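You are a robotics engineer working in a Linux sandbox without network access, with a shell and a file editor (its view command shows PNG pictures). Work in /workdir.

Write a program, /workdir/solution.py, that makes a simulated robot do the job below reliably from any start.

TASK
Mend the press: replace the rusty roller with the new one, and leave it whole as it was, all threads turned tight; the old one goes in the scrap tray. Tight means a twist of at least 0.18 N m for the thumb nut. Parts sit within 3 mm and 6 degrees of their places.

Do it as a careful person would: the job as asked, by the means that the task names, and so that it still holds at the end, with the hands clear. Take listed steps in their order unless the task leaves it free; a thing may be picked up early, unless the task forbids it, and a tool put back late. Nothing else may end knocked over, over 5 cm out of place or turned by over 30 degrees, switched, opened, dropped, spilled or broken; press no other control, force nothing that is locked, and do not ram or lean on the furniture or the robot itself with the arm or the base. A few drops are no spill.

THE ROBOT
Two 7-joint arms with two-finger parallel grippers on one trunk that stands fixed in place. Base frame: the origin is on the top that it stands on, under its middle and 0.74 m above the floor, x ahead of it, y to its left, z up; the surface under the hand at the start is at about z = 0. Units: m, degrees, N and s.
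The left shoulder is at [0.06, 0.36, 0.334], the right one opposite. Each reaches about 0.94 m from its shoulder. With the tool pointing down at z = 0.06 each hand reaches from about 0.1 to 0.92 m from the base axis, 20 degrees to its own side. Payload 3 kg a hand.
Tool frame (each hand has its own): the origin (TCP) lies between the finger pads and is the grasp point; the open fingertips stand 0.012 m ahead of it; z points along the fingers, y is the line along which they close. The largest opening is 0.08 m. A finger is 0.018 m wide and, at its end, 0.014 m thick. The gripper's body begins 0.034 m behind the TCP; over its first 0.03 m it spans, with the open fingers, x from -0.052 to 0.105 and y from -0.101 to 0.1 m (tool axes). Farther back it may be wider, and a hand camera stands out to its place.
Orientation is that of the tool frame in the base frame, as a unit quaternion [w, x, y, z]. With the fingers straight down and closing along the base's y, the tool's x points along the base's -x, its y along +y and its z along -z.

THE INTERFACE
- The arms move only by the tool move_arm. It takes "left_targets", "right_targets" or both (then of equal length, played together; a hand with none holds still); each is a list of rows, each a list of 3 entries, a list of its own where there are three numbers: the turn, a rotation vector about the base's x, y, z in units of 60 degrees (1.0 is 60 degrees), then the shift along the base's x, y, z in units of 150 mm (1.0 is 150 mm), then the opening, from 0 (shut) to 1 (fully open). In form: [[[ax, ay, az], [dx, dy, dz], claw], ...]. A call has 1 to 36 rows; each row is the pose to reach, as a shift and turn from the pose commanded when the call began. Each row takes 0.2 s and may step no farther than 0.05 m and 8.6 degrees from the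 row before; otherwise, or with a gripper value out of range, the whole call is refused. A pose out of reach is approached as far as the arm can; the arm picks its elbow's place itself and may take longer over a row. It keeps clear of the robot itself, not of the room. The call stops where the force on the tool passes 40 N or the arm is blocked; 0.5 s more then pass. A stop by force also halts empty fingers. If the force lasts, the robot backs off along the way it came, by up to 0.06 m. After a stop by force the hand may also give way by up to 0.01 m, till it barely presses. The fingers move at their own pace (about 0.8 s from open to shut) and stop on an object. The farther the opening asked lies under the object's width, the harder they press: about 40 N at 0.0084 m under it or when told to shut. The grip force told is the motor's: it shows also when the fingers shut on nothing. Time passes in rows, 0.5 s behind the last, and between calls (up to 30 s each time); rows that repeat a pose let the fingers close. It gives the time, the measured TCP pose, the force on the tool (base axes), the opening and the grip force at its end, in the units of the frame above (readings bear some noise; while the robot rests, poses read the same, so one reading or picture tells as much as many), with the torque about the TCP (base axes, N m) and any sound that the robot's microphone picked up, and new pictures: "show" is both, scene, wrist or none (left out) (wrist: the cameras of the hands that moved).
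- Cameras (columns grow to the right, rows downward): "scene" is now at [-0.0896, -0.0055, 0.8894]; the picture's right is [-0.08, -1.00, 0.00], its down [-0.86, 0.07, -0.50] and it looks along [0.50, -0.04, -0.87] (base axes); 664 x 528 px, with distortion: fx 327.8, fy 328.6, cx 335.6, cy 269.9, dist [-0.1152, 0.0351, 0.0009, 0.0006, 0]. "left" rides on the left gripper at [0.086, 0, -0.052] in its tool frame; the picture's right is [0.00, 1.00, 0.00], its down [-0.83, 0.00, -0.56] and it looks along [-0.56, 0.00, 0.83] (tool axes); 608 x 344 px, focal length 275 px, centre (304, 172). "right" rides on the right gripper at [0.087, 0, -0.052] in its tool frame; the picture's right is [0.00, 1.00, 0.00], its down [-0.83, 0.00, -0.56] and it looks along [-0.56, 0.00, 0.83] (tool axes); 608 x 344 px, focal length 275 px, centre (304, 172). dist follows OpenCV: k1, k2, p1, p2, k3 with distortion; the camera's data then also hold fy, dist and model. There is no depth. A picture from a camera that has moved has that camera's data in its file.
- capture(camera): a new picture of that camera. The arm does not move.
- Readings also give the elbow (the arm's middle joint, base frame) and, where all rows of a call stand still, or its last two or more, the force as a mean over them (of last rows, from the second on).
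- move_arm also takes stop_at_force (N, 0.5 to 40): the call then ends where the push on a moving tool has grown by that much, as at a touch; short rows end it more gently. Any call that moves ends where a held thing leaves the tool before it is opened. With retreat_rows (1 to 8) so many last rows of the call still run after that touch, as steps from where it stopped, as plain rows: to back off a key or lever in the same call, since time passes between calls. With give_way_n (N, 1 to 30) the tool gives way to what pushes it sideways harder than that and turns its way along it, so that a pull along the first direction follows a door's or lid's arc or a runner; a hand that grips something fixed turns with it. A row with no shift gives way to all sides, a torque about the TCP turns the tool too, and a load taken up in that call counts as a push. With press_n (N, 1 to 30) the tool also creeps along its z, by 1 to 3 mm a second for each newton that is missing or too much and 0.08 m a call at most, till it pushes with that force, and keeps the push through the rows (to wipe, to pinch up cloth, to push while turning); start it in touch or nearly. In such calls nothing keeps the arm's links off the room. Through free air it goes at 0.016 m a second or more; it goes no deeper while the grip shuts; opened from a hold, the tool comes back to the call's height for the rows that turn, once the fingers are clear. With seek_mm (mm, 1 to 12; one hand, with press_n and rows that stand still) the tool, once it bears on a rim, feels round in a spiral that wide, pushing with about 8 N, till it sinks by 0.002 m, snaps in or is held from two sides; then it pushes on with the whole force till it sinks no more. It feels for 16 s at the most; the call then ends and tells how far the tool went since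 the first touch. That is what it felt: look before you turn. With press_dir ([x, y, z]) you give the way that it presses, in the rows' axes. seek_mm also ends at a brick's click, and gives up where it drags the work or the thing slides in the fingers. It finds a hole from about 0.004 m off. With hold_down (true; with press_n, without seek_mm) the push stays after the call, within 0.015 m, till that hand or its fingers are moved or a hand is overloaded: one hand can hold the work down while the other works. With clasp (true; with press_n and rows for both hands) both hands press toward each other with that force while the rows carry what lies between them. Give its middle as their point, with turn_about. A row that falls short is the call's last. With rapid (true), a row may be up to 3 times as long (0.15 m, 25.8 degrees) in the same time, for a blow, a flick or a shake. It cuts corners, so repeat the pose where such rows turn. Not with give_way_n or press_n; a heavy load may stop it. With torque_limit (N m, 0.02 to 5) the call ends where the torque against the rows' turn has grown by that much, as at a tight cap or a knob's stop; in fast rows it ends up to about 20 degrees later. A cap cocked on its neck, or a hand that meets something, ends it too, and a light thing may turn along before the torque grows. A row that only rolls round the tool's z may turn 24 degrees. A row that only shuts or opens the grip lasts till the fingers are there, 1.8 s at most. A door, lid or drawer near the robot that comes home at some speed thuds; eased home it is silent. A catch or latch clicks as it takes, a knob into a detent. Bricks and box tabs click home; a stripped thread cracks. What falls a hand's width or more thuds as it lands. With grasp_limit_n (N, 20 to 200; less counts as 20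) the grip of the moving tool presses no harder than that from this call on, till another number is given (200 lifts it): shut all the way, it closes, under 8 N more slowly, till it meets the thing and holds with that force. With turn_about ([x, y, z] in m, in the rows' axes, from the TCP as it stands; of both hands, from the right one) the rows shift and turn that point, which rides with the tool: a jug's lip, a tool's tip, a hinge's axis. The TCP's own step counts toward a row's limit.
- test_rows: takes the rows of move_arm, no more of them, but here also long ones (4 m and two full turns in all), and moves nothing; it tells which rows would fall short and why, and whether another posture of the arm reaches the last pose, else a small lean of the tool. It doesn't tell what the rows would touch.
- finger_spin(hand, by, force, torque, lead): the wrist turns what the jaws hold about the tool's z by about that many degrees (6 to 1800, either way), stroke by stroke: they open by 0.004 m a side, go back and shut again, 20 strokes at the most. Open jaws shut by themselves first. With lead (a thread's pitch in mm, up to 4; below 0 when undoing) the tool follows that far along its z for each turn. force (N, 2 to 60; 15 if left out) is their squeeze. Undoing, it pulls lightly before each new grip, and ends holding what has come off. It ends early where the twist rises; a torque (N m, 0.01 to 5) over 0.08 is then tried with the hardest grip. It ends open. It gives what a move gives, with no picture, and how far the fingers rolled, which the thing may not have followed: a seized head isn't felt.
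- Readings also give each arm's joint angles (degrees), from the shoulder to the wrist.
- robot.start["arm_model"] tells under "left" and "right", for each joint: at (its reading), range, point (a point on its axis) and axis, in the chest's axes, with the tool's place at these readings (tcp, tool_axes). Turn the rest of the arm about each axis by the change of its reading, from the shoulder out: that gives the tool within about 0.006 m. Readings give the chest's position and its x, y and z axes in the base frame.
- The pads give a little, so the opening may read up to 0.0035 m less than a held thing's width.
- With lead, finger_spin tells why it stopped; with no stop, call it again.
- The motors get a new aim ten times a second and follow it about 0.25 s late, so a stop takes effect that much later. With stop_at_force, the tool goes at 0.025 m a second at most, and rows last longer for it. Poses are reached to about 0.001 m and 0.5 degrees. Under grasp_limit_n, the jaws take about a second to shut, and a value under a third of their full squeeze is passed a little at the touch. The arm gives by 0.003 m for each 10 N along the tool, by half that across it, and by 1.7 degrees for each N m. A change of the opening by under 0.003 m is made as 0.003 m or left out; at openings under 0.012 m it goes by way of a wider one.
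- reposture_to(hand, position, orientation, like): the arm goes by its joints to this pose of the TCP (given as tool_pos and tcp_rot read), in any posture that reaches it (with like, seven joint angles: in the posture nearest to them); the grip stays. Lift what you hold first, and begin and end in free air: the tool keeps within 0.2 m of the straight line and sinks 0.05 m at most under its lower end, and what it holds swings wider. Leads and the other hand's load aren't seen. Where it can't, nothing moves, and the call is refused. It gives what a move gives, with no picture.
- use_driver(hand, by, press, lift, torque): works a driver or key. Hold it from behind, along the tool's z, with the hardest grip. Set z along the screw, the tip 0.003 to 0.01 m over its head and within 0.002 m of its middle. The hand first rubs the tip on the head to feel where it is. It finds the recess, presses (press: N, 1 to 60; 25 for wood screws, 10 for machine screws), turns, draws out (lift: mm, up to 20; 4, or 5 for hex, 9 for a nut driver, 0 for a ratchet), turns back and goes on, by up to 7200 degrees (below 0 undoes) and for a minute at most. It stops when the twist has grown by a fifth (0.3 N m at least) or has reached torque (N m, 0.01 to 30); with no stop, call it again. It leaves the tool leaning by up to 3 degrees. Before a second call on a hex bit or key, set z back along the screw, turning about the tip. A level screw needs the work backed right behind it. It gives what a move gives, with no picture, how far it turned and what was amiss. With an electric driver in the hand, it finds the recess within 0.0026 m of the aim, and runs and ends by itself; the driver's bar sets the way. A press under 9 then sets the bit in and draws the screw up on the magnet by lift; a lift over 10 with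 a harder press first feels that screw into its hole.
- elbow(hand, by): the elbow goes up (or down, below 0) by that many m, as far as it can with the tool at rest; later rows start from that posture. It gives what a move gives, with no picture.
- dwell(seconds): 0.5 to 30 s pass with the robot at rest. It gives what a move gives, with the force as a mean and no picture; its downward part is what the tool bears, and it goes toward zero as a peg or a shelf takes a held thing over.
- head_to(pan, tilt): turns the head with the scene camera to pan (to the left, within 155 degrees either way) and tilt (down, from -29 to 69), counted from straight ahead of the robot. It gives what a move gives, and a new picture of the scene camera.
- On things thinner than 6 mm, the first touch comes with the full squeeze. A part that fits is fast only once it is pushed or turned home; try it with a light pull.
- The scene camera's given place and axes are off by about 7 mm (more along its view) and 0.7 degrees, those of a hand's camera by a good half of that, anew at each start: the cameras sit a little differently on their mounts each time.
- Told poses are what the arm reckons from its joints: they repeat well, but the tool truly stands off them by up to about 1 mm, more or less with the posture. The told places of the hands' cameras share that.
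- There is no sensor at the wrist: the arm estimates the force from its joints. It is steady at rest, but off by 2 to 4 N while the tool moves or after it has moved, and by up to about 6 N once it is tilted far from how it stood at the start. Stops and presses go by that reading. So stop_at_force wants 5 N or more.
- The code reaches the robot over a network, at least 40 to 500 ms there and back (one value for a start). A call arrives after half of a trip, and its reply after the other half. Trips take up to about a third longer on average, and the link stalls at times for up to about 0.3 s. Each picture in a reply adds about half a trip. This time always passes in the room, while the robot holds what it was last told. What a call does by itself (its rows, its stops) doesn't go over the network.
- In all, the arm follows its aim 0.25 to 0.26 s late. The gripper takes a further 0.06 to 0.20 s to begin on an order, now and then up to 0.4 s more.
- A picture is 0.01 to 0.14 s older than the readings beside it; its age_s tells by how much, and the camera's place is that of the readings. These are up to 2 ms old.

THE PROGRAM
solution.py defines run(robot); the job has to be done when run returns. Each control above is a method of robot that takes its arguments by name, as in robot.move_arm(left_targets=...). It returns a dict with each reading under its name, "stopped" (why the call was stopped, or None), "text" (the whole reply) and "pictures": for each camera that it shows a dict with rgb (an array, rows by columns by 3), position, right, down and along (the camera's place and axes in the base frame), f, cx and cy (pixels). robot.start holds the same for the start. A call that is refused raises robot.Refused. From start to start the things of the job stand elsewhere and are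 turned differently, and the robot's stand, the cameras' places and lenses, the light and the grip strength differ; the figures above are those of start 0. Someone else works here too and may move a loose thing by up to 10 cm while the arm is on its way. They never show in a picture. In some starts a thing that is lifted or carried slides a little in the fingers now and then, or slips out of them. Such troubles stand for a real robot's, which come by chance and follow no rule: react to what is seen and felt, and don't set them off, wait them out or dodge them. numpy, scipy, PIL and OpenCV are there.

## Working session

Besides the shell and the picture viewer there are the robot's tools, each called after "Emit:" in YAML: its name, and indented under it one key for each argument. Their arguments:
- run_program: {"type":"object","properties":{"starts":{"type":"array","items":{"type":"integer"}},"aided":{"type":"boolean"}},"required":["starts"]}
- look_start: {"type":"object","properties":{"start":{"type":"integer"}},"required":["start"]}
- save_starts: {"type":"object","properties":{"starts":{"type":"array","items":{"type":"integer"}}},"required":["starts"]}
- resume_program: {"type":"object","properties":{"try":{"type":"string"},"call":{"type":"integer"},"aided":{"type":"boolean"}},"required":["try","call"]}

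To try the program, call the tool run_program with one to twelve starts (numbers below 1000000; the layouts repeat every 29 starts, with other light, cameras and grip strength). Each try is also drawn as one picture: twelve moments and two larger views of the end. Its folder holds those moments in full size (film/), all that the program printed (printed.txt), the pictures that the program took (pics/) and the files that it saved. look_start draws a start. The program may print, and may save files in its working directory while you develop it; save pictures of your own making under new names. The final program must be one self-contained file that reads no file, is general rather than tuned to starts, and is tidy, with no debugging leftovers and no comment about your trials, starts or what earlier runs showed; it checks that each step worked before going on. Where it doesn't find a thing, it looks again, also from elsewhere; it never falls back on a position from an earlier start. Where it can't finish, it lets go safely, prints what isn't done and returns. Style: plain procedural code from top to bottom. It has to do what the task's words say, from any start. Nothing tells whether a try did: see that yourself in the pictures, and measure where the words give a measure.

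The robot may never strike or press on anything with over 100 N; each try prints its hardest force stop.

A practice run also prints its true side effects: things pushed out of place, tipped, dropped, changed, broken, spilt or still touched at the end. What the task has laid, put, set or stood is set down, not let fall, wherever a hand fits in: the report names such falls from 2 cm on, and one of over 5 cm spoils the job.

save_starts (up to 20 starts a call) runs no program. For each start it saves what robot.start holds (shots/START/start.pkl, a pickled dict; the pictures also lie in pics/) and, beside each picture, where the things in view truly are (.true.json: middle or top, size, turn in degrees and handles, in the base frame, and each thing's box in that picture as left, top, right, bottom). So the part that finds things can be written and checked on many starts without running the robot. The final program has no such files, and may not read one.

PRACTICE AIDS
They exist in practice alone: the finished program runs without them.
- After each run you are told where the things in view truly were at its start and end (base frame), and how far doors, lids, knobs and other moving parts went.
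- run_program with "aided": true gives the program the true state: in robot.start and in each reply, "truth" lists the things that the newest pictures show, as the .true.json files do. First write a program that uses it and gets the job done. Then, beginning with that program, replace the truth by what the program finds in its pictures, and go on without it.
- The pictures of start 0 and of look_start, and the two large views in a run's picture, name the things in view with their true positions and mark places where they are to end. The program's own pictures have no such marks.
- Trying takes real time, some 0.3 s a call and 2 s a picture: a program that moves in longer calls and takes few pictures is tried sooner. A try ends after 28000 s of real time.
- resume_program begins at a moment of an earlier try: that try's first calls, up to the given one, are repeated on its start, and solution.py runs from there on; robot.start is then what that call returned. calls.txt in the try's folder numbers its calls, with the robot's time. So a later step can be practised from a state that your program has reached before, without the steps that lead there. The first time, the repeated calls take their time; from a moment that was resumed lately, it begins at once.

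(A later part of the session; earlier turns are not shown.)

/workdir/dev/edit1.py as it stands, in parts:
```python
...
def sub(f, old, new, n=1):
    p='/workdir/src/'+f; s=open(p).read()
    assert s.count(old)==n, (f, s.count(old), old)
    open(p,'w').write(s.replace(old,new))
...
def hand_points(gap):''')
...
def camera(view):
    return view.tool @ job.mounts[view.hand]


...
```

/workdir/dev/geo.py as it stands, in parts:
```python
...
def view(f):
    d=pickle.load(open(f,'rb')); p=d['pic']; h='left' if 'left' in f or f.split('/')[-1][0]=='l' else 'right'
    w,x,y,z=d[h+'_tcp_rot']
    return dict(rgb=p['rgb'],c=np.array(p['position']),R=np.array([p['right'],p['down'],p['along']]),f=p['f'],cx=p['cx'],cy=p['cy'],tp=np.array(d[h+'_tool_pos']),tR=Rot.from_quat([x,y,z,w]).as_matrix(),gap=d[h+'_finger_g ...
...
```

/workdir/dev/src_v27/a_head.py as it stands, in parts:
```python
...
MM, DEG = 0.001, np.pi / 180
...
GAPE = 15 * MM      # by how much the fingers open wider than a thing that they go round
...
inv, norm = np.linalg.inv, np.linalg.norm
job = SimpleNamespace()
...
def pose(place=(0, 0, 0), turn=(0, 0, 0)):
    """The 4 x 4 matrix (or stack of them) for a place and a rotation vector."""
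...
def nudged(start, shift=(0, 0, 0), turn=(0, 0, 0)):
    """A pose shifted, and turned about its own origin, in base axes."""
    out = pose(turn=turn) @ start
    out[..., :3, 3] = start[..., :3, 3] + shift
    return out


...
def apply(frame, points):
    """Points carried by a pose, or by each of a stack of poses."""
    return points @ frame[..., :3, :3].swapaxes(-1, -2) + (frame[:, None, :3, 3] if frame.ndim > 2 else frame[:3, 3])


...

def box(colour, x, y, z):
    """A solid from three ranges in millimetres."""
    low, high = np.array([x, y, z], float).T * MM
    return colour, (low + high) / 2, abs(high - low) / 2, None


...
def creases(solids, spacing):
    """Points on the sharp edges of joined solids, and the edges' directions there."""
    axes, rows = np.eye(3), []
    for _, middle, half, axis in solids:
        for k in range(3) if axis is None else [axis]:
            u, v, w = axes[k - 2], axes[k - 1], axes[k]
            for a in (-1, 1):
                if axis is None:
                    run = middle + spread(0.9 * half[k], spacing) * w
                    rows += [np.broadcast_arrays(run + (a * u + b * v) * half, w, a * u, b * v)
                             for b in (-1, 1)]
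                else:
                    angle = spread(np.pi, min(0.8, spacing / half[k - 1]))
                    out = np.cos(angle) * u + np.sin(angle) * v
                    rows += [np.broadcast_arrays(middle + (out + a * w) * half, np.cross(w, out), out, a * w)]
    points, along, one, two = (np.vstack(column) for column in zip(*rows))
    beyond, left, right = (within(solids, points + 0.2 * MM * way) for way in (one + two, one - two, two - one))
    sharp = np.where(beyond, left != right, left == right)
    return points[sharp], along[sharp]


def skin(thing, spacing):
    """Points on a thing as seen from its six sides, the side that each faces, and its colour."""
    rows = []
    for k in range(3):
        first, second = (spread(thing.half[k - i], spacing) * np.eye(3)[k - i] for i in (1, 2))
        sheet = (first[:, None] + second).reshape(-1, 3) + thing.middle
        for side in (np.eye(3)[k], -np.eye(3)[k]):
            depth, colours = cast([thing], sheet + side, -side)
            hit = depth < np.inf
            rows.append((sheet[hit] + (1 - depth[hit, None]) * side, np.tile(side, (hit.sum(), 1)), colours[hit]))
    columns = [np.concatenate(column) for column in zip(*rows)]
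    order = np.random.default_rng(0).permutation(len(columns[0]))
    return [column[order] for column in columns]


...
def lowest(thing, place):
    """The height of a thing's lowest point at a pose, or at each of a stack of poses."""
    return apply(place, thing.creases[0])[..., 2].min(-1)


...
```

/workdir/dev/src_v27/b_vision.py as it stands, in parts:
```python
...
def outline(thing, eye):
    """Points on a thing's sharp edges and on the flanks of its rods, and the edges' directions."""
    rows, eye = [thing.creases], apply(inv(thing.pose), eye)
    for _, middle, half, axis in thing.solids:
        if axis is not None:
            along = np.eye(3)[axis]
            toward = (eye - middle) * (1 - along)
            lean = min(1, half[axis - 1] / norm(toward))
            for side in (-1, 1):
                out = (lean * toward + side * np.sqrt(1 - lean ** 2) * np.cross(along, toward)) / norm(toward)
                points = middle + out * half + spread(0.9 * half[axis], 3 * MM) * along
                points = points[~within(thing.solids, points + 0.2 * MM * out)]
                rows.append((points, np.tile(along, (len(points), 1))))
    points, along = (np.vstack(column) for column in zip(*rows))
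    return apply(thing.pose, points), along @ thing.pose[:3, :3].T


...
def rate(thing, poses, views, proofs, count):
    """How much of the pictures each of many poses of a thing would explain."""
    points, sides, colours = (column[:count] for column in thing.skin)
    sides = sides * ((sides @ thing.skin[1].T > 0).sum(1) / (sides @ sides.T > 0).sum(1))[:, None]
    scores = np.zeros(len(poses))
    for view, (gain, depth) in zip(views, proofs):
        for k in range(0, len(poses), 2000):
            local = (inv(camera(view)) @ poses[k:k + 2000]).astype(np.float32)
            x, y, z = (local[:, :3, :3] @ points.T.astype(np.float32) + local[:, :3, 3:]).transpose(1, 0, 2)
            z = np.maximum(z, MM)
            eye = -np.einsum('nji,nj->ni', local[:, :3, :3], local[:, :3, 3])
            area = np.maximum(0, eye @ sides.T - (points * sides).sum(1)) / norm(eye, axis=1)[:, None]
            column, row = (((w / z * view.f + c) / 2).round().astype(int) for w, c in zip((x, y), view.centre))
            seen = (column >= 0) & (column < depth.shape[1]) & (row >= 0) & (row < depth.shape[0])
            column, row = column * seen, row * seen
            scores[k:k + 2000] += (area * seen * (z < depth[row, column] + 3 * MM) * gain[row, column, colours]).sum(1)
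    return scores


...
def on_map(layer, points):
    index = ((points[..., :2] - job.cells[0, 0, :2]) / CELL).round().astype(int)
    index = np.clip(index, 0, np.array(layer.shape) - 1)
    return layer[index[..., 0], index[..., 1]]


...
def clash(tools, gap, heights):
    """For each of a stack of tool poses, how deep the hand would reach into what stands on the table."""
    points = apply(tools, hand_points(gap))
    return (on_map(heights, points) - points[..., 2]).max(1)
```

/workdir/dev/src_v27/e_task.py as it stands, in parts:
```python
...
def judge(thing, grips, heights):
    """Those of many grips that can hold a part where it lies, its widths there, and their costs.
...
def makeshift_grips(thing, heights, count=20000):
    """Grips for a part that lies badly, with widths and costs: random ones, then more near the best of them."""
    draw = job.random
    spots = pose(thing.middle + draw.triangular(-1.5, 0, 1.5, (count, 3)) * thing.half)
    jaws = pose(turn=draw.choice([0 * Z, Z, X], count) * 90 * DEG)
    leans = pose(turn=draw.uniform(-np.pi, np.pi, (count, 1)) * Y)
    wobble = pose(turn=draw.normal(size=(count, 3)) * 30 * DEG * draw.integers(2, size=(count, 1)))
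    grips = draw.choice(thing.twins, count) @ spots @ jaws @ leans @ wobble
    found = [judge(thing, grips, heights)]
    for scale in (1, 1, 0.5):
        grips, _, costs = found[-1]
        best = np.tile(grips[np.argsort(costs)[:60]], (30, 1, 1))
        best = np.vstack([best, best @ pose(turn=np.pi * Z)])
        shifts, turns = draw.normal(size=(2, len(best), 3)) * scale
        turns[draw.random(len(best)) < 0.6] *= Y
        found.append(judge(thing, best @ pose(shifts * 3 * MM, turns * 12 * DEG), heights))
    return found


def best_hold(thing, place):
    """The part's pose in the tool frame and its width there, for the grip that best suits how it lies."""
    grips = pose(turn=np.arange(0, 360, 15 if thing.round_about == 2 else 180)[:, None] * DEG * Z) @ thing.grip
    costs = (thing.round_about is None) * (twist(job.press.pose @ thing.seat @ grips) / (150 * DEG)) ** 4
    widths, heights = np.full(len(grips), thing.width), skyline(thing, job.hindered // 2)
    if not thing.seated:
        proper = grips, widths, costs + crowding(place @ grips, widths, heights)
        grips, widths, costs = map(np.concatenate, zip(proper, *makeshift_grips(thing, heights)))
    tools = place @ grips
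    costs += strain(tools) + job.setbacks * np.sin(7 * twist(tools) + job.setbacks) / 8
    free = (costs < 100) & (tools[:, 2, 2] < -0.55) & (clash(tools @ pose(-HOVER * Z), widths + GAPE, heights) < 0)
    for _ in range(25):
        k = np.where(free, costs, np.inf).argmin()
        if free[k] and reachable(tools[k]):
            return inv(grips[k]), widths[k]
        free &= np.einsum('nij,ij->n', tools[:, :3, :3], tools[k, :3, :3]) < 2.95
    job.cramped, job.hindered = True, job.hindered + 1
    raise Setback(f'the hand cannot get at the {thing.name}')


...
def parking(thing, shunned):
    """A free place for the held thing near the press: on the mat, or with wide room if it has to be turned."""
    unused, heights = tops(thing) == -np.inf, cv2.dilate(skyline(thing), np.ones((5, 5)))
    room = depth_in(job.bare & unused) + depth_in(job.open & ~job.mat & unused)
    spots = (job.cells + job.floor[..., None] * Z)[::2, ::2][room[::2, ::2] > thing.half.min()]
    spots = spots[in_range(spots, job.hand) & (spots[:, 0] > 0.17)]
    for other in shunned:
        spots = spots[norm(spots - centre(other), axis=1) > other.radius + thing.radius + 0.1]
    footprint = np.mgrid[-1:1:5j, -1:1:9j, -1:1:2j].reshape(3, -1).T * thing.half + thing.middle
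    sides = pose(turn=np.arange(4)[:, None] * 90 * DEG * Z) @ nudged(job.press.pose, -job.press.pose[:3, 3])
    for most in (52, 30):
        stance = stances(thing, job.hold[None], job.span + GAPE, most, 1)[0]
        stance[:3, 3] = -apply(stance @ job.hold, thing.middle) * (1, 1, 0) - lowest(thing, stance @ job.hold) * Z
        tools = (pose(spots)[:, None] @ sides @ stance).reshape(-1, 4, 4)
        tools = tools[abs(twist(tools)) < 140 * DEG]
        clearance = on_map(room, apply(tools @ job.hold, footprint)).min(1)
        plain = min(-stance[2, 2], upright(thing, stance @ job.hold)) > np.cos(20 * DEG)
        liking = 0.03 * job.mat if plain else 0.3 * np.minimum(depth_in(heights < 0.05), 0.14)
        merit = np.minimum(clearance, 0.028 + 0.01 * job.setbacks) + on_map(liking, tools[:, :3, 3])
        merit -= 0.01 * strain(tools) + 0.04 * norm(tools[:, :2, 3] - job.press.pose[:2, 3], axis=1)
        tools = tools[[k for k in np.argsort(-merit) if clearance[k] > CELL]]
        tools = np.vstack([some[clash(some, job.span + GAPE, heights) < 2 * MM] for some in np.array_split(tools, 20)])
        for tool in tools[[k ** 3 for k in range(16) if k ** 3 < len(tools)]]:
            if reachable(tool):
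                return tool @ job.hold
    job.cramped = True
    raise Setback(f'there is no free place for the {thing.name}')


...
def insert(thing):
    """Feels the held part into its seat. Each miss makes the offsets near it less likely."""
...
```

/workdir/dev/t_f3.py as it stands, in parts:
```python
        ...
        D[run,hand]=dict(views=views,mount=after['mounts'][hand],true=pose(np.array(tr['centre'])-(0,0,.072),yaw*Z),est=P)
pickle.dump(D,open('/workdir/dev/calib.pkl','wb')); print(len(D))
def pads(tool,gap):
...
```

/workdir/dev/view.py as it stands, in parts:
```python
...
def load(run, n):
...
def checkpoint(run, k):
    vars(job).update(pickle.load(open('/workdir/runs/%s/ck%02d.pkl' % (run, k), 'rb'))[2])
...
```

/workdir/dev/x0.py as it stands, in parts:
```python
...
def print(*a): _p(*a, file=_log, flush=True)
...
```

View /workdir/runs/028_start104/film.png

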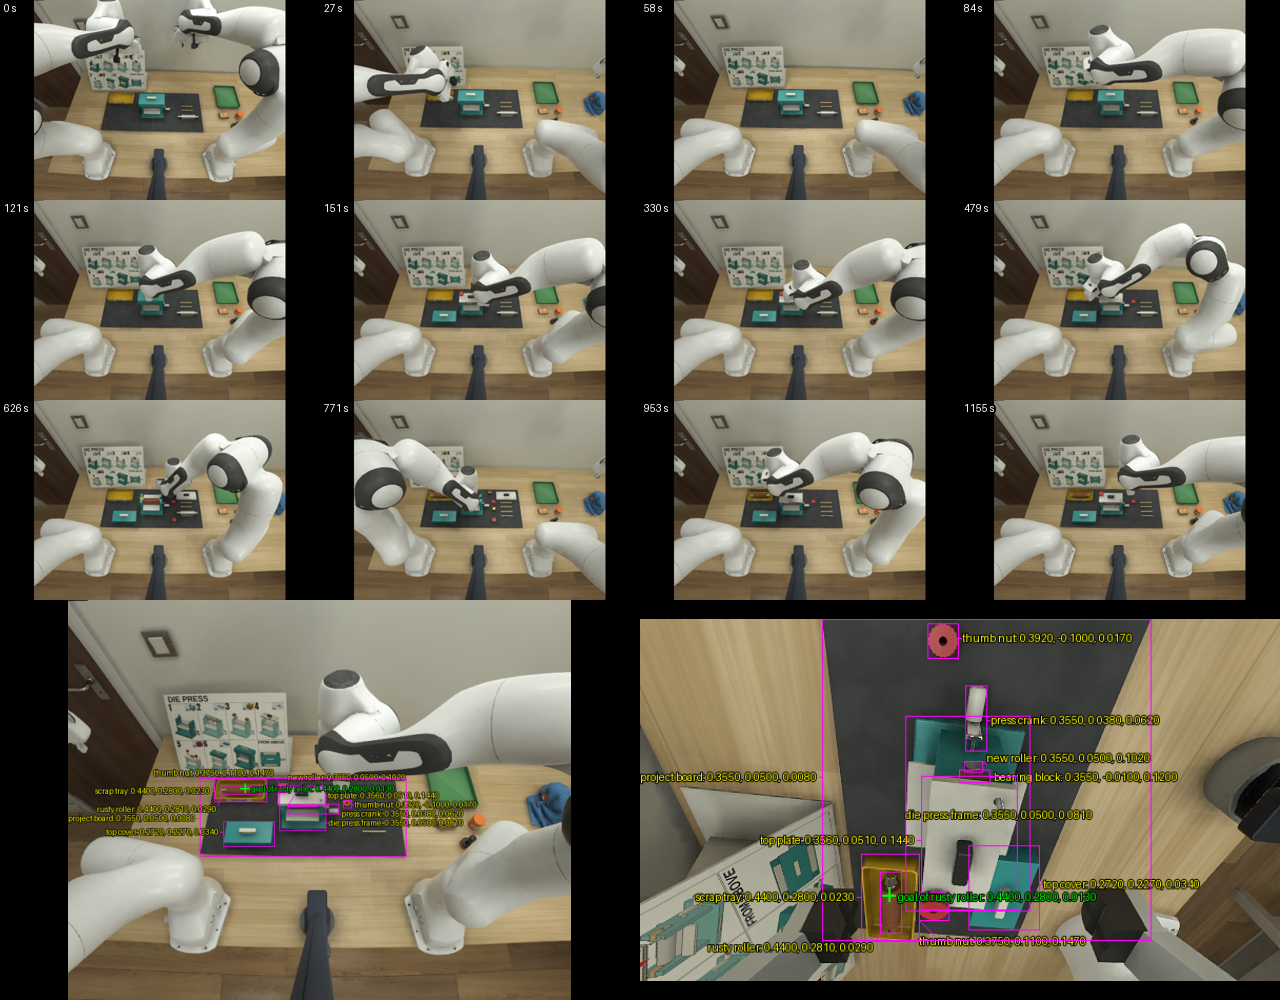

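```bash
cd /workdir && for f in $(find /sys/fs/cgroup -name 'memory.oom_control' 2>/dev/null); do echo $f $(grep 'oom_kill ' $f) $(cat $(dirname $f)/memory.max_usage_in_bytes); done; uptime; ls dev; cat dev/trace.py; cat dev/t_hold3.py; cat dev/edit1.py
```

```text
/sys/fs/cgroup/memory/memory.oom_control oom_kill 0 3996639232
/sys/fs/cgroup/memory/process_api/60cec782a4f9c37e9872dc6a80c8301d/memory.oom_control oom_kill 0 88592384
/sys/fs/cgroup/memory/process_api/13adce1c66ccf47e2e82916e32c3f94d/memory.oom_control oom_kill 0 3794083840
/sys/fs/cgroup/memory/process_api/memory.oom_control oom_kill 0 3996639232
 17:00:56 up 13:04,  0 users,  load average: 0.10, 0.32, 0.77
build.py
c1.out
c1.pkl
c2.out
c2.pkl
calib.pkl
drop.py
e1.py
e10.py
e11.py
e12.py
e13.py
e14.py
e15.py
e2.py
e3.py
e4.py
e5.py
e6.py
e7.py
e8.py
e9.py
edit1.py
g1.py
g2.py
g3.py
geo.py
lib0.py
mont.py
mounts.pkl
off.py
p.pkl
p2.pkl
p3.pkl
src_old
src_v17
src_v19
src_v21
src_v24
src_v26
src_v27
stat_find.py
t1.py
t2.py
t3.py
t4.py
t5.py
t6.py
t7.py
t_44.py
t_block.py
t_c.py
t_cal.py
t_cal2.py
t_collect.py
t_d.py
t_f.py
t_f2.py
t_f3.py
t_f4.py
t_f5.py
t_first.py
t_hold.py
t_hold2.py
t_hold3.py
t_holds.py
t_lost.py
t_map.py
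t_map2.py
t_nut.py
t_one.py
t_rule.py
t_wall.py
t_wall2.py
trace.py
view.py
x0.py


# ================================================================ DEV ONLY
import pickle as _pickle, time as _time, traceback as _tb, os as _os
_log = open('log.txt', 'w'); _states = open('states.pkl', 'wb'); _D = SimpleNamespace(depth=0, n=0, truth=None, looks=0, t0=_time.time(), step=-1)
def L(*a): print(f"{job.reply['time']:7.1f} #{_D.n:<4d}" + '  ' * _D.depth, *a, file=_log, flush=True)
def fmt(T):
    if T is None: return 'None'
    return '[%.1f %.1f %.1f|' % tuple(T[:3, 3] * 1000) + '%.1f %.1f %.1f]' % tuple(Rotation.from_matrix(T[:3, :3]).as_euler('ZYX', degrees=True))
_N = {'cover': 'top cover', 'plate': 'top plate', 'nut': 'thumb nut', 'block': 'bearing block', 'tray': 'scrap tray', 'press': 'die press frame'}
def err(t):
    if not _D.truth or t.pose is None: return ''
    name = _N.get(t.name.split()[-1], t.name); mine = apply(t.pose, Z * .072) if t is job.press else centre(t)
    c = [x for x in _D.truth if x['name'] == name and 'centre' in x]
    if not c: return 'T?'
    x = min(c, key=lambda x: norm(x['centre'] - mine))
    return 'err(%.1f %.1f %.1f) yaw%.0f tilt%.0f/%.0f' % (*((mine - x['centre']) * 1000), x['yaw'], x.get('tilt', 0), np.degrees(np.arccos(np.clip(t.pose[2, 2], -1, 1))))
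class _Over(BaseException): pass
class _Robot:
    def __init__(s, r): s.r, s.Refused, s.start = r, r.Refused, r.start
    def __getattr__(s, name):
        def f(**kw):
            _D.n += 1
            if _time.time() - _D.t0 > 6500: raise _Over()
            out = (name == 'move_arm' and _FAULT and _FAULT(s.r, kw)) or getattr(s.r, name)(**kw)
            if name == 'reposture_to': L('reposture', job.reply[job.hand + '_joint angles'], out[job.hand + '_joint angles'], out['stopped'])
            if kw.get('show') and 'pictures' in out:
                _D.truth = out.get('truth'); _D.looks += 1; job.reply = out
                _pickle.dump(dict(v2=1, n=_D.n, hand=job.hand, tool=measured(), gap=reading('finger_gap'), mounts=dict(job.mounts), truth=_D.truth, held=job.held and job.held.name,
                                  hold=getattr(job, 'hold', None), things={t.name: (t.pose, t.seated) for t in [job.press, job.tray, *job.parts]}), _states); _states.flush()
            elif name == 'test_rows':
                if 'short' in out['text']: L('test:', out['text'][:200])
            elif name == 'finger_spin': L('spin', kw['by'], out['stopped'], out[job.hand + '_tool_pos'], out[job.hand + '_joint angles'], [l for l in out['text'].split('\n') if 'rolled' in l])
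            elif 'short' in out['text'] or (out['stopped'] and 'as much as' not in out['stopped']):
                L('!!', name, out['stopped'], [l[:200] for l in out['text'].split('\n') if 'short' in l], out[job.hand + '_joint angles'])
            if 'heard' in out.get('text', '') or 'sound' in out.get('text', ''): L('SOUND', [l for l in out['text'].split('\n') if 'heard' in l or 'sound' in l])
            return out
        return f
def _wrap(name, after=None, head=False):
    f = globals()[name]
    def g(*a, **k):
        if head: L(name, *[x.name if hasattr(x, 'solids') else getattr(x, '__name__', '') for x in a])
        _D.depth += head
        try: r = f(*a, **k)
        except (Setback, GiveUp) as e:
            if not hasattr(e, 'told'): L('XX', type(e).__name__, e); e.told = 1
            raise
        except Exception as e:
            if not hasattr(e, 'told'): print(_tb.format_exc()); e.told = 1
            raise
        finally: _D.depth -= head
        if after: after(r, *a, **k)
        return r
    globals()[name] = g
_q = []
_wrap('settle', lambda r, *a: _q.append(r))
def _qs(n=4):
    s = ' '.join('%.2f' % x for x in _q[:n]); _q.clear(); return s
_wrap('place_camera', lambda r, v: L('pads', _qs(8)))
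_wrap('look', lambda r: _q.clear())
_wrap('calibrate', lambda r, p: L('->', bool(r), job.hand, fmt(job.press.pose), err(job.press), 'mount', fmt(job.mounts[job.hand]), r and ['%.2f' % agreement([v], job.press) for v in r]), True)
_wrap('still_there', lambda r, t, v: L('there', t.name, r, fmt(t.pose), err(t), _qs()))
_wrap('check_hold', lambda r, v, **k: L('hold', fmt(job.hold), err(job.held), _qs()))
_wrap('find', lambda r, t: L('->', fmt(t.pose), err(t)), True)
_wrap('check_grip'); _wrap('miss'); _wrap('insert'); _wrap('take'); _wrap('put_on'); _wrap('move')
_wrap('sink', lambda r, t, l: L('sink %.1f' % (r * 1000), fmt(t.pose), reading('wrist_force')))
_wrap('best_hold', lambda r, t, p: L('grip', fmt(inv(r[0])), r[1], 'tool', fmt(p @ inv(r[0]))))
_wrap('make_room', None, True)
_wrap('parking', lambda r, t, s: L('parking', fmt(r)))
_wrap('set_jaws', lambda r, o: L('jaws', reading('finger_gap'), fmt(measured()), reading('wrist_force'), reading('joint angles')))
_wrap('survey', lambda r: L('tray', fmt(job.tray.pose), err(job.tray), 'new', fmt(job.new.pose), err(job.new)), True)
_search = search
def search(views, thing, guesses, slack, tries=5, hunches=()):
    r = _search(views, thing, guesses, slack, tries, hunches)
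    if tries > 5: L('search', thing.name, len(views), '%.2f' % r, fmt(thing.pose), err(thing))
    return r
_set_seated = set_seated
def set_seated(t, s):
    if s: L('seated', t.name, fmt(inv(job.press.pose @ t.seat) @ t.pose), err(t), _qs())
    _set_seated(t, s)
_insist = insist
def insist(step, thing):
    _D.step += 1
    _pickle.dump((_D.n, _D.step, {k: v for k, v in vars(job).items() if k not in ('robot', 'reply')}), open('ck%02d.pkl' % _D.step, 'wb'))
    L('=====', _D.step, step.__name__, thing.name, 'real %.0f' % (_time.time() - _D.t0))
    if _D.step >= _STOP: raise GiveUp('dev stop')
    _insist(step, thing)
_run = run
_wrap('insist'); _wrap('let_go')
def run(robot):
    global set_up, survey, steps, rest
    robot = _Robot(robot)
    if _RESUME:
        _D.n, k, state = _pickle.load(open(_RESUME, 'rb')); _D.step = k - 1
        def set_up(robot): vars(job).update(state); job.robot, job.reply = robot, robot.start
        _steps, _rest, _take = steps, rest, take_hand
        def steps(): return _steps()[k:]
        def rest(): pass
        def survey():
            globals()['rest'] = _rest; vars(job).update(state)
    try: _run(robot)
    except _Over: print('DEV TIME LIMIT')
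    except Exception: print(_tb.format_exc())
    L('END real %.0f looks %d' % (_time.time() - _D.t0, _D.looks))
import view, time, pickle
from view import *
view.reachable = lambda g: True
checkpoint('023_start44',7); job.reply=pickle.load(open('/workdir/shots/0/start.pkl','rb')); job.setbacks=1; job.hindered=0
deg=lambda c: np.degrees(np.arccos(np.clip(c,-1,1)))
for t in [job.nuts[0], job.blocks[0], job.plate, job.cover]:
    p0=t.pose
    for nm,turn in (('0',0*X),('x90',90*DEG*X),('y90',90*DEG*Y),('180',180*DEG*X)):
        out=[]; t0=time.time()
        for yaw in range(0,360,120):
            P=p0@pose(turn=yaw*DEG*Z)@pose(turn=turn); P=nudged(P,(apply(p0,t.middle)-apply(P,t.middle))); P=nudged(P,(job.press.pose[2,3]-lowest(t,P))*Z); t.pose=P
            try:
                h,w=best_hold(t,P); tool=P@inv(h); job.held,job.hold,job.span=t,h,w; Q=parking(t,()); job.held=None
                out.append('w%.0f t%.0f >%.0f(%.0f) @%.2f %.2f'%(w*1e3,deg(-tool[2,2]),deg(upright(t,Q)),deg(-(Q@inv(h))[2,2]),*Q[:2,3]))
            except Setback as e: out.append(str(e)); job.held=None
        print(t.name[-5:],nm,' | '.join(out),'%.1fs'%((time.time()-t0)/3))
    t.pose=p0
import re
def sub(f, old, new, n=1):
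    p='/workdir/src/'+f; s=open(p).read()
    assert s.count(old)==n, (f, s.count(old), old)
    open(p,'w').write(s.replace(old,new))
A,B,C,D,E='a_head.py','b_vision.py','c_motion.py','d_look.py','e_task.py'
if __name__=='__main__':
  sub(A,"MOUNT = np.array([5 * MM] * 3 + [0.6 * DEG] * 3)\n","SHIFTED = np.array([5 * MM] * 3 + [0] * 3)\n")
  sub(A,"""    job.press, job.tray = press_model(), model('scrap tray', tray)
""","""    job.press, job.tray = press_model(), model('scrap tray', tray)
    straight = (abs(job.tray.creases[0][:, :2]) < job.tray.half[:2] - 9 * MM).any(1)
    job.tray.creases = [column[straight] for column in job.tray.creases]
""")
  sub(A,'''def hand_points(gap):''','''def pads_model():
    """The rubber pads on the wide open fingers, with their sharp outer edges."""
    pads = model('pads', [box(BLACK, x, (42 * s, y * s), (-5.3, 9.9))
                          for x, y in (((-8.75, 8.75), 48.75), ((7, 8.75), 49.65)) for s in (-1, 1)])
    points, along = creases(pads.solids, 0.7 * MM)
    outer = abs(points[:, 1]) > 43 * MM
    pads.creases = points[outer], along[outer]
    return pads


def hand_points(gap):''')
  s=open('/workdir/src/'+B).read()
  a,b=s.index('def make_view'),s.index('def project')
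  s=s[:a]+'''def make_view(picture, tool, near):
    """A picture of the hand's camera, with the tool's pose and the shapes that ride with the hand."""
    image = cv2.GaussianBlur(picture['rgb'].astype(np.float32), (0, 0), 0.7)
    return SimpleNamespace(picture=picture, image=image, colours=colour_maps(image), tool=tool, near=near,
                           hand=job.hand, f=picture['f'], centre=np.array([picture['cx'], picture['cy']]) - 0.5,
                           size=np.array(image.shape[1::-1]))


def camera(view):
    return view.tool @ job.mounts[view.hand]


def others_in(view, thing=None):
    """All that is known to be in a picture besides a thing."""
    return known(thing, job.held) + [other for other in view.near if not thing or other.solids is not thing.solids]


'''+s[b:]
  open('/workdir/src/'+B,'w').write(s)
  sub(B,'''def unhidden(view, points, others):
    eye = camera(view)[:3, 3]
    return project(view, points)[2] & (cast(others + [view.fingers], eye, points - eye, 0.3 * MM)[0] > 1)''',
  '''def unhidden(view, points, scene):
    eye = camera(view)[:3, 3]
    return project(view, points)[2] & (cast(scene, eye, points - eye, 0.3 * MM)[0] > 1)''')
  sub(B,"    scene = known(thing) + [thing]\n","    scene = others_in(view, thing) + [thing]\n")
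  sub(B,"cast(scene + [view.fingers], *sight","cast(scene, *sight")
  sub(B,"unhidden(view, points, known(thing) + [thing])","unhidden(view, points, others_in(view, thing) + [thing])")
  sub(B,"cast(known(thing) + [view.fingers], *sight","cast(others_in(view, thing), *sight")
  sub(B,"unhidden(view, points, known())","unhidden(view, points, others_in(view))")
  s=open('/workdir/src/'+B).read()
  a,b=s.index('def fit('),s.index('def agreement')
  s=s[:a]+'''def fit(views, thing, slack, axes=np.eye(3), mount_slack=0.0, reaches=(4, 3, 2)):
    """Moves a thing, and with mount_slack turns the camera about the tool centre, till the edges agree.

    slack tells by how much each of three shifts and three turns, in the given axes, may be off.
    """
    slack, total = np.r_[slack, [mount_slack] * 3], np.zeros(9)
    for reach in reaches:
        rows, offsets, weights = [np.zeros((0, 9))], [[]], [[]]
        for view in views:
            eye, edges = camera(view), find_edges(view, thing, reach)
            if edges is not None:
                local = apply(inv(eye), edges.points)
                pull = np.c_[edges.across, -(edges.across * local[:, :2]).sum(1) / local[:, 2]] * view.f / local[:, 2:]
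                push = pull @ eye[:3, :3].T
                rows.append(slack * np.c_[push @ axes, np.cross(edges.points - thing.pose[:3, 3], push) @ axes,
                                          np.cross(view.tool[:3, 3] - edges.points, push) @ view.tool[:3, :3]])
                offsets.append(edges.offset), weights.append(edges.weight)
        rows, offsets, weights = np.vstack(rows), np.concatenate(offsets), np.concatenate(weights)
        step = np.zeros(9)
        for width in np.geomspace(reach, reach / 4, 8):
            weighted = rows.T * weights / (1 + ((offsets - rows @ step) / width) ** 2)
            step = np.linalg.solve(weighted @ rows + np.eye(9), weighted @ offsets - total)
        total += step
        shift, turn, swivel = (step * slack).reshape(3, 3)
        thing.pose = nudged(thing.pose, axes @ shift, axes @ turn)
        job.mounts[job.hand] = pose(turn=swivel) @ job.mounts[job.hand]


'''+s[b:]
  a,b=s.index('def search('),s.index('def scatter')
  s=s[:a]+'''def search(views, thing, guesses, slack, tries=5):
    """Refines a thing's pose and the most telling of many guessed ones. Leaves the best and gives its agreement."""
    proofs = [evidence(view, thing) for view in views]
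    scores, found = rate(thing, guesses, views, proofs, 90), []
    if thing.pose is not None:
        found.append((settle(views, thing, slack), 1.15, thing.pose))
    for _ in range(tries):
        first = thing.pose = guesses[scores.argmax()]
        for scale in (1.5, 1, 0.5):
            near = scatter(thing.pose, FLAT * scale, 150)
            thing.pose = near[rate(thing, near, views, proofs, 400).argmax()]
        found.append((settle(views, thing, slack), 1, thing.pose))
        alike = np.einsum('nij,ij->n', guesses[:, :3, :3], first[:3, :3]) > 2.7
        scores[alike & (norm(guesses[:, :3, 3] - first[:3, 3], axis=1) < thing.radius / 2)] = -np.inf
    qualities, favour, poses = map(np.array, zip(*found))
    best = np.argmax(qualities * favour * np.maximum(rate(thing, poses, views, proofs, 400), 1e-6))
    thing.pose = poses[best]
    return qualities[best]


'''+s[b:]
  a,b=s.index('def map_table('),s.index('def tops')
  s=s[:a]+'''def round_press(region):
    """The piece of a region that hangs together with the press's place."""
    _, labels = cv2.connectedComponents(np.uint8(region))
    return labels == on_map(labels, centre(job.press))


def map_table(views):
    """Notes where the pictures show bare mat or table.

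    Whatever covers the rest may be steep and tall, and beyond the table's far edge there may be a wall.
    """
    ground = job.press.pose[2, 3]
    points = job.cells.reshape(-1, 3) + ground * Z
    for view in views:
        seen = np.flatnonzero(unhidden(view, points, others_in(view)))
        column, row = project(view, points[seen])[0].round().astype(int).T
        job.bare.flat[seen] = view.colours[row, column, BLACK] > 0.7
        job.open.flat[seen] |= view.colours[row, column, WOOD] > 0.6
    taken = tops(job.held) > -np.inf
    if not job.mat.any():
        patch = cv2.findNonZero(np.uint8(round_press(depth_in(job.bare | taken) > 2 * CELL)))
        corners = np.int32(cv2.boxPoints(cv2.minAreaRect(patch)).round())
        job.mat = depth_in(cv2.fillConvexPoly(np.ones(taken.shape, np.uint8), corners, 0)) <= 2 * CELL
        job.floor = np.where(job.mat, ground, ground - MAT)
    job.bare &= job.mat
    table = round_press(depth_in(~(job.mat | job.open | taken)) <= CELL)
    job.open &= table
    job.clutter = job.floor + np.minimum(2 * depth_in(~table), 0.26)
    job.clutter[job.cells[..., 0] > np.percentile(job.cells[table][:, 0], 99) - 0.01] = 2


'''+s[b:]
  open('/workdir/src/'+B,'w').write(s)
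  sub(B,"fit(views, [thing], slack, axes)","fit(views, thing, slack, axes)")
  # motion
  sub(C,"""    level = max(start[2, 3], goal[2, 3], 0 if job.held else 0.22)
""","""    path = np.array(part_way(start, course(goal), np.linspace(0, 1, 9)))
    level = max(start[2, 3], goal[2, 3], 0 if job.held else 0.22,
                max(path[:, 2, 3] + clash(path, job.opening, job.clutter)) + hang(goal))
""")
  sub(C,"""    return 'fall short' not in job.robot""","""    return level < 0.7 and 'fall short' not in job.robot""")
  # looking
  sub(D,"""    picture = job.robot.capture(camera=job.hand)['pictures'][job.hand]
    return make_view(picture, job.hand, measured(), reading('finger_gap'))
""","""    move([job.tool], show='wrist')
    held = [shape(job.held.solids, job.held.pose)] if job.held else []
    return make_view(job.reply['pictures'][job.hand], measured(), [fingers(measured(), reading('finger_gap')), *held])
""")
  s=open('/workdir/src/'+D).read()
  a,b=s.index('def calibrate('),s.index('def find_press')
  s=s[:a]+'''def place_camera(views):
    """Measures the camera's place on the hand by the finger pads, which stay sharp where pictures are blended."""
    blend = {**views[0].picture, 'rgb': np.mean([view.picture['rgb'] for view in views], 0)}
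    view, pads = make_view(blend, views[0].tool, []), pads_model()
    pads.pose = view.tool
    quality = max(settle([view], pads, SHIFTED * scale) for scale in (1, 0.3))
    job.mounts[job.hand] = inv(pads.pose) @ camera(view)
    return quality


def calibrate(place):
    """Finds the press near a place, and how the hand's camera sits. Gives the pictures if that worked."""
    press, former, mount = job.press, job.press.pose, job.mounts[job.hand]
    views = look_at(place * (1, 1, 0) + (press.middle[2] + 0.06) * Z,
                    [(-90, 0, 0.2), (0, -20, 0.22), (0, 30, 0.26), (90, 0, 0.2)])
    press.pose = None
    if len(views) > 2 and place_camera(views) > 0.4:
        search(views, press, lying(press, place, 0.07, 15000), FLAT)
        for reaches in ((10, 7, 5), (4, 3, 2, 2)):
            fit(views, press, FLAT + (0, 0, MM, 0, 0, 0), mount_slack=0.6 * DEG, reaches=reaches)
        if min(agreement([view], press) for view in views) > 0.4:
            return views
    press.pose, job.mounts[job.hand] = former, mount
    return None


'''+s[b:]
  a,b=s.index('def use_hand_for('),s.index('def check_on')
  s=s[:a]+'''def use_hand_for(*places):
    """Changes to the hand that reaches the places best, or else to the favoured one. Tells if it changed."""
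    hand = max(SIDES, key=lambda hand: ([in_range(place, hand) for place in places], hand == job.favoured))
    if hand == job.hand:
        return False
    rest()
    take_hand(hand)
    return True


def measure(thing, slack):
    """Looks closely and from three sides at a thing that has been spotted. Gives its agreement."""
    views = look_at(centre(thing), [(side, 5, 0.15 + thing.radius) for side in (-90, 0, 90)])
    guesses = lying(thing, centre(thing), 0.02 + thing.radius / 2, 20000, askew=0.4 * thing.lost)
    search(views, thing, np.vstack([guesses, scatter(thing.pose, slack, 300)]), slack, tries=12)
    fit(views, thing, slack)
    quality = agreement(views, thing)
    if quality > 0.42:
        map_table(views)
    return quality


def find(thing):
    """Looks for a thing where it was last, then all over the table."""
    last = job.press.pose if thing.pose is None else thing.pose
    slack, thing.lost = (FREE, True) if hasattr(thing, 'seat') else (FLAT, False)
    around = [(0, -0.2), (0, 0.2), (-0.15, 0), (0.15, 0), (0.1, -0.45), (0, 0.45), (0.25, -0.25)]
    places = [last[:3, 3]] * 2 + [apply(job.press.pose, np.array([u, v, 0])) for u, v in around] + [last[:3, 3]]
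    best, found, before = 0.42, None, thing.pose
    for k, place in enumerate(places, job.setbacks):
        place = place * (1, 1, 0) + 0.04 * Z
        try:
            views = look_at(place, [((60, -60, 0)[k % 3], 20, 0.34 - 0.04 * (k % 2))])
            map_table(views)
            guesses = [lying(thing, place, reach, 30000, askew=0.2 * thing.lost) for reach in (0.1, 0.27)]
            if hasattr(thing, 'seat'):
                guesses.append(pose(np.linspace(0, thing.rim, 8)[:, None] * Z) @ job.press.pose @ thing.seat)
            if search(views, thing, np.vstack(guesses), slack, tries=8) > 0.2:
                quality = measure(thing, slack)
                if quality > best:
                    best, found = quality, thing.pose
        except NoView:
            pass
        finally:
            thing.pose = before
        if best > 0.55:
            break
    if found is None:
        raise Setback(f'the {thing.name} is nowhere to be seen')
    thing.pose, thing.lost = nearest(thing, found, last), False


def still_there(thing, view):
    """Brings a resting thing's pose up to date, and tells whether it lay where it was thought to lie."""
    before = thing.pose
    quality = search([view], thing, scatter(before, np.array([0.05, 0.05, 0, 0, 0, 15 * DEG]), 5000), FLAT, tries=3)
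    if quality > 0.4 and apart(thing, before, thing.pose) < 8 * MM:
        thing.pose = nearest(thing, thing.pose, before)
        return True
    thing.pose = before
    find(thing)
    return False


'''+s[b:]
  open('/workdir/src/'+D,'w').write(s)
  # task
  sub(E,"""    job.cramped = True
    raise Setback(f'the hand cannot get at""","""    job.cramped, job.favoured = True, 'left' if job.hand == 'right' else 'right'
    raise Setback(f'the hand cannot get at""")
  sub(E,"""        before, height = height, thing.pose[2, 3] - level
        if height > 2.5 * MM:
            check_hold(look(), ignore=2 * MM)
            height = thing.pose[2, 3] - level
""","""        check_hold(look(), ignore=2 * MM)
        before, height = height, thing.pose[2, 3] - level
""")
  sub(E,"""    for job.setbacks in range(9):
""","""    job.favoured = 'right'
    for job.setbacks in range(9):
""")
  sub(E,"""    job.mounts = {hand: np.eye(4) for hand in SIDES}
    job.arms, job.cramped, job.setbacks = robot.start['arm_model'], False, 0
""","""    job.arms, job.cramped, job.setbacks, job.mounts = robot.start['arm_model'], False, 0, {}
    for job.hand in SIDES:
        picture = robot.start['pictures'][job.hand]
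        told = pose(picture['position'])
        told[:3, :3] = np.array([picture['right'], picture['down'], picture['along']]).T
        job.mounts[job.hand] = inv(measured()) @ told
""")
```

```bash
cd /workdir && ls runs/027_start67 | head -40; ps aux --sort=-rss | head -8
```

```text
calls.txt
ck00.pkl
ck01.pkl
ck02.pkl
ck03.pkl
ck04.pkl
ck05.pkl
ck06.pkl
ck07.pkl
ck08.pkl
ck09.pkl
ck10.pkl
ck11.pkl
ck12.pkl
ck13.pkl
ck14.pkl
ck15.pkl
ck16.pkl
film
film.png
log.txt
pics
printed.txt
solution.py
states.pkl
USER       PID %CPU %MEM    VSZ   RSS TTY      STAT START   TIME COMMAND
root         1  0.4  0.3  66136 14124 ?        S<Ll 03:55   3:41 /process_api --firecracker-init --addr 0.0.0.0:2024 --max-ws-buffer-size 32768 --block-local-connections --log-vsock-port 5002 --control-vsock-port 5001 --listen-vsock-port 2024 --tcp-readiness-only --auth-required
agent     9054  0.0  0.1   7112  4224 ?        R    17:00   0:00 ps aux --sort=-rss
agent      443  0.0  0.0   6096  3552 ?        Ss   03:56   0:00 bash /dev/fd/3
agent     9049  0.0  0.0   6096  3304 ?        S    17:00   0:00 bash /dev/fd/3
agent     9055  0.0  0.0   7696  3188 ?        S    17:00   0:00 head -8
agent     9050  0.0  0.0   5836  2824 ?        S    17:00   0:00 bash /dev/fd/3
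```

```bash
cd /workdir && cat dev/view.py; grep -n "=====" runs/027_start67/log.txt | head -20
```

```text
"""offline: load(run, call) gives the view and restores the state at that picture"""
import pickle, glob, json, sys
for f in sorted(glob.glob('/workdir/src/*.py')): exec(open(f).read())
from PIL import Image
job.random = np.random.default_rng(0); make_things(); blank_map()
def states(run):
    f = open('/workdir/runs/%s/states.pkl' % run, 'rb'); out = {}
    while True:
        try: s = pickle.load(f)
        except EOFError: return out
        out[s['n']] = s
def by(name): return [t for t in [job.press, job.tray, *job.parts] if name in t.name][0]
def load(run, n):
    S = states(run); s = S[n]
    files = sorted((f[:-4] for f in glob.glob('/workdir/runs/%s/pics/*.png' % run) if 'scene' not in f), key=lambda f: int(f.split('/')[-1].split('_')[0]))
    eye = apply(s['tool'], np.array([.0865, 0, -.052])); k = list(S).index(n); files = [f for f in files if not f.split('/')[-1].startswith('000')]
    f = min((f for f in files[max(0, k - 1):k + 4]), key=lambda f: norm(json.load(open(f + '.json'))['position'] - eye) + 1e-3 * abs(files.index(f) - k))
    p = json.load(open(f + '.json')); p['rgb'] = np.array(Image.open(f + '.png').convert('RGB'))
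    job.mounts, job.hand, job.hold = s['mounts'], s['hand'], s['hold']; job.held = s['held'] and by(s['held'])
    for t in [job.press, job.tray, *job.parts]: t.pose, t.seated = s['things'][t.name]
    vars(job.press).update(vars(press_model()), pose=job.press.pose)
    if 'v2' not in s:
        told = pose(p['position']); told[:3, :3] = np.array([p['right'], p['down'], p['along']]).T
        job.mounts = {h: inv(s['tool']) @ told @ m for h, m in s['mounts'].items()}; p['told'] = told
    v = make_view(p, s['tool'], [fingers(s['tool'], s['gap'])] + ([shape(job.held.solids, job.held.pose)] if job.held else [])); v.rgb, v.truth, v.tool, v.n = p['rgb'], s['truth'], s['tool'], n
    return v
def checkpoint(run, k):
    vars(job).update(pickle.load(open('/workdir/runs/%s/ck%02d.pkl' % (run, k), 'rb'))[2])
def fmt(T): return '[%.1f %.1f %.1f|' % tuple(T[:3, 3] * 1000) + '%.1f %.1f %.1f]' % tuple(Rotation.from_matrix(T[:3, :3]).as_euler('ZYX', degrees=True))
def draw(v, things=None, sc=1, crop=False):
    im = cv2.resize(v.rgb, None, fx=sc, fy=sc, interpolation=cv2.INTER_CUBIC); P = []
    for t in known() if things is None else things:
        e = find_edges(v, t, 3)
        if e is None: continue
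        P.append(e.pixels)
        for u, w, o in zip(e.pixels, e.weight, e.offset):
            c = tuple(((u + .5) * sc - .5).round().astype(int)); cv2.circle(im, c, int(sc > 1), (0, 255, 0) if w > .3 and abs(o) < 1 else (255, 0, 255), -1)
    if crop and P:
        uv = np.vstack(P); a = np.maximum(uv.min(0) - 15, 0).astype(int); b = (uv.max(0) + 15).astype(int)
        im = np.ascontiguousarray(im[a[1] * sc:b[1] * sc, a[0] * sc:b[0] * sc])
    cv2.putText(im, str(v.n), (3, 14), 0, .5, (255, 255, 0)); return im
def sheet(ims, out='/workdir/v/m.png', width=1850):
    rows = []; cur = []; x = 0
    for a in ims:
        if x + a.shape[1] > width and cur: rows.append(cur); cur = []; x = 0
        cur.append(a); x += a.shape[1] + 4
    rows.append(cur)
    W = np.zeros((sum(max(a.shape[0] for a in r) + 4 for r in rows), max(sum(a.shape[1] + 4 for a in r) for r in rows), 3), np.uint8); y = 0
    for r in rows:
        x = 0
        for a in r: W[y:y + a.shape[0], x:x + a.shape[1]] = a; x += a.shape[1] + 4
        y += max(a.shape[0] for a in r) + 4
    Image.fromarray(W).save(out)
def mapimg():
    h = np.clip(skyline(None) / 0.27 * 255, 0, 255).astype(np.uint8); im = np.dstack([h, h, h]); im[job.bare] = (0, 0, 120); im[job.open & ~job.bare, 1] += 60
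    return np.ascontiguousarray(im[::-1, ::-1])
if __name__ == '__main__':
    run = sys.argv[1]; ns = [int(a) for a in sys.argv[2:]] or list(states(run))
    sheet([draw(load(run, n)) for n in ns])
13:  106.3 #49   ===== 0 locate scrap tray real 183
15:  112.9 #50   ===== 1 locate new roller real 191
16:  112.9 #50   ===== 2 take_off cover real 191
25:  144.2 #70   ===== 3 take_off right thumb nut real 255
43:  370.4 #110  ===== 4 take_off left thumb nut real 790
96:  989.0 #237  ===== 5 take_off top plate real 1773
105: 1032.5 #259  ===== 6 take_off right bearing block real 1822
114: 1069.7 #280  ===== 7 take_off left bearing block real 1867
123: 1106.8 #301  ===== 8 scrap rusty roller real 1912
132: 1145.2 #324  ===== 9 g new roller real 1963
144: 1205.6 #351  ===== 10 g left bearing block real 2039
169: 1330.2 #408  ===== 11 g right bearing block real 2175
181: 1378.5 #432  ===== 12 g top plate real 2232
192: 1420.5 #456  ===== 13 g left thumb nut real 2283
231: 1760.7 #557  ===== 14 g right thumb nut real 2664
308: 2344.5 #755  ===== 15 g cover real 3312
323: 2406.3 #789  ===== 16 confirm_scrapped rusty roller real 3393
```

```bash
cd /workdir/dev && cat > t_same.py <<'EOF'
import view, time, pickle, sys
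from view import *
view.reachable = lambda g: True
out=[]
for run,k in (('027_start67',9),('027_start70',10)):
    checkpoint(run,k); job.reply=pickle.load(open('/workdir/shots/0/start.pkl','rb')); job.setbacks=0; job.hindered=0
    for t in [job.nuts[0], job.blocks[0], job.plate, job.cover]:
        p0=t.pose
        for turn in (0*X,90*DEG*X):
            job.random=np.random.default_rng(1)
            P=p0@pose(turn=turn); P=nudged(P,(apply(p0,t.middle)-apply(P,t.middle))); P=nudged(P,(job.press.pose[2,3]-lowest(t,P))*Z); t.pose=P
            try:
                h,w=best_hold(t,P); job.held,job.hold,job.span=t,h,w; Q=parking(t,()); out.append(np.r_[h.ravel(),w,Q.ravel()])
            except Setback as e: out.append(np.zeros(33)); print(e)
            job.held=None
        t.pose=p0
np.save(sys.argv[1],out); print(time.process_time())
EOF
python3 t_same.py /tmp/before.npy
cat > /tmp/ed.py <<'EOF'
import sys; sys.path.insert(0,'/workdir/dev')
from edit1 import *
sub(A,'''def box(colour, x, y, z):''','''def batches(stack, size=500):
    """Slices by which a long stack is worked through in little memory."""
    return [slice(k, k + size) for k in range(0, max(len(stack), 1), size)]


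def joined(results):
    """Several results, each a row of arrays, as one row of longer arrays."""
    return [np.concatenate(column) for column in zip(*results)]


def box(colour, x, y, z):''')
sub(A,"    points, along, one, two = (np.vstack(column) for column in zip(*rows))\n","    points, along, one, two = joined(rows)\n")
sub(A,"    columns = [np.concatenate(column) for column in zip(*rows)]\n","    columns = joined(rows)\n")
sub(B,"    points, along = (np.vstack(column) for column in zip(*rows))\n","    points, along = joined(rows)\n")
sub(B,"""        for k in range(0, len(poses), 2000):
            local = (inv(camera(view)) @ poses[k:k + 2000]).astype(np.float32)
""","""        for some in batches(poses, 1000):
            local = (inv(camera(view)) @ poses[some]).astype(np.float32)
""")
sub(B,"scores[k:k + 2000] +=","scores[some] +=")
sub(B,"""    points = apply(tools, hand_points(gap))
    return (on_map(heights, points) - points[..., 2]).max(1)
""","""    gaps = np.broadcast_to(gap, len(tools))
    hands = (apply(tools[some], hand_points(gaps[some])) for some in batches(tools))
    return np.concatenate([(on_map(heights, points) - points[..., 2]).max(1) for points in hands])
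""")
sub(E,"    found = [judge(thing, grips, heights)]\n","    found = [joined(judge(thing, grips[some], heights) for some in batches(grips))]\n")
sub(E,"""        found.append(judge(thing, best @ pose(shifts * 3 * MM, turns * 12 * DEG), heights))
""","""        grips = best @ pose(shifts * 3 * MM, turns * 12 * DEG)
        found.append(joined(judge(thing, grips[some], heights) for some in batches(grips)))
""")
sub(E,"map(np.concatenate, zip(proper, *makeshift_grips(thing, heights)))","joined([proper, *makeshift_grips(thing, heights)])")
sub(E,"""        clearance = on_map(room, apply(tools @ job.hold, footprint)).min(1)
""","""        prints = (apply(tools[some] @ job.hold, footprint) for some in batches(tools))
        clearance = np.concatenate([on_map(room, points).min(1) for points in prints])
""")
sub(E,"""        tools = np.vstack([some[clash(some, job.span + GAPE, heights) < 2 * MM] for some in np.array_split(tools, 20)])
""","""        tools = tools[clash(tools, job.span + GAPE, heights) < 2 * MM]
""")
EOF
python3 /tmp/ed.py && python3 t_same.py /tmp/after.npy && python3 -c "
import numpy as np; a,b=np.load('/tmp/before.npy'),np.load('/tmp/after.npy'); print(abs(a-b).max(1))" && python3 t_mem.py
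```

```text
89.614889703
70.004931743
[0. 0. 0. 0. 0. 0. 0. 0. 0. 0. 0. 0. 0. 0. 0. 0.]
base 87 87
best_hold right thumb nut        peak  171 MB  5.20s rss 129 hwm 291
parking right thumb nut          peak  183 MB  0.52s rss 130 hwm 302
best_hold right bearing block    peak   70 MB  3.57s rss 153 hwm 302
parking right bearing block      peak  183 MB  0.75s rss 153 hwm 326
best_hold top plate              peak   48 MB  2.44s rss 153 hwm 326
parking top plate                peak  183 MB  0.52s rss 153 hwm 326
best_hold cover                  peak   47 MB  5.19s rss 153 hwm 326
parking cover                    peak  183 MB  0.50s rss 153 hwm 326
best_hold new roller             peak  129 MB  5.91s rss 97 hwm 326
parking new roller               peak  183 MB  0.52s rss 129 hwm 326
tops                             peak   22 MB  0.10s rss 129 hwm 326
view                             peak   28 MB  0.25s rss 134 hwm 326
view                             peak   27 MB  0.18s rss 141 hwm 326
view                             peak   27 MB  0.13s rss 151 hwm 326
lying                            peak   41 MB  0.13s rss 185 hwm 326
search tray                      peak   41 MB  10.76s rss 199 hwm 326
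search press                     peak   74 MB  15.09s rss 161 hwm 326
still_there                      peak   75 MB  3.68s rss 151 hwm 326
settle                           peak   57 MB  2.17s rss 149 hwm 326
map                              peak   32 MB  1.18s rss 176 hwm 326
evidence                         peak   14 MB  0.25s rss 176 hwm 326
press_model                      peak    0 MB  0.12s rss 176 hwm 326
```

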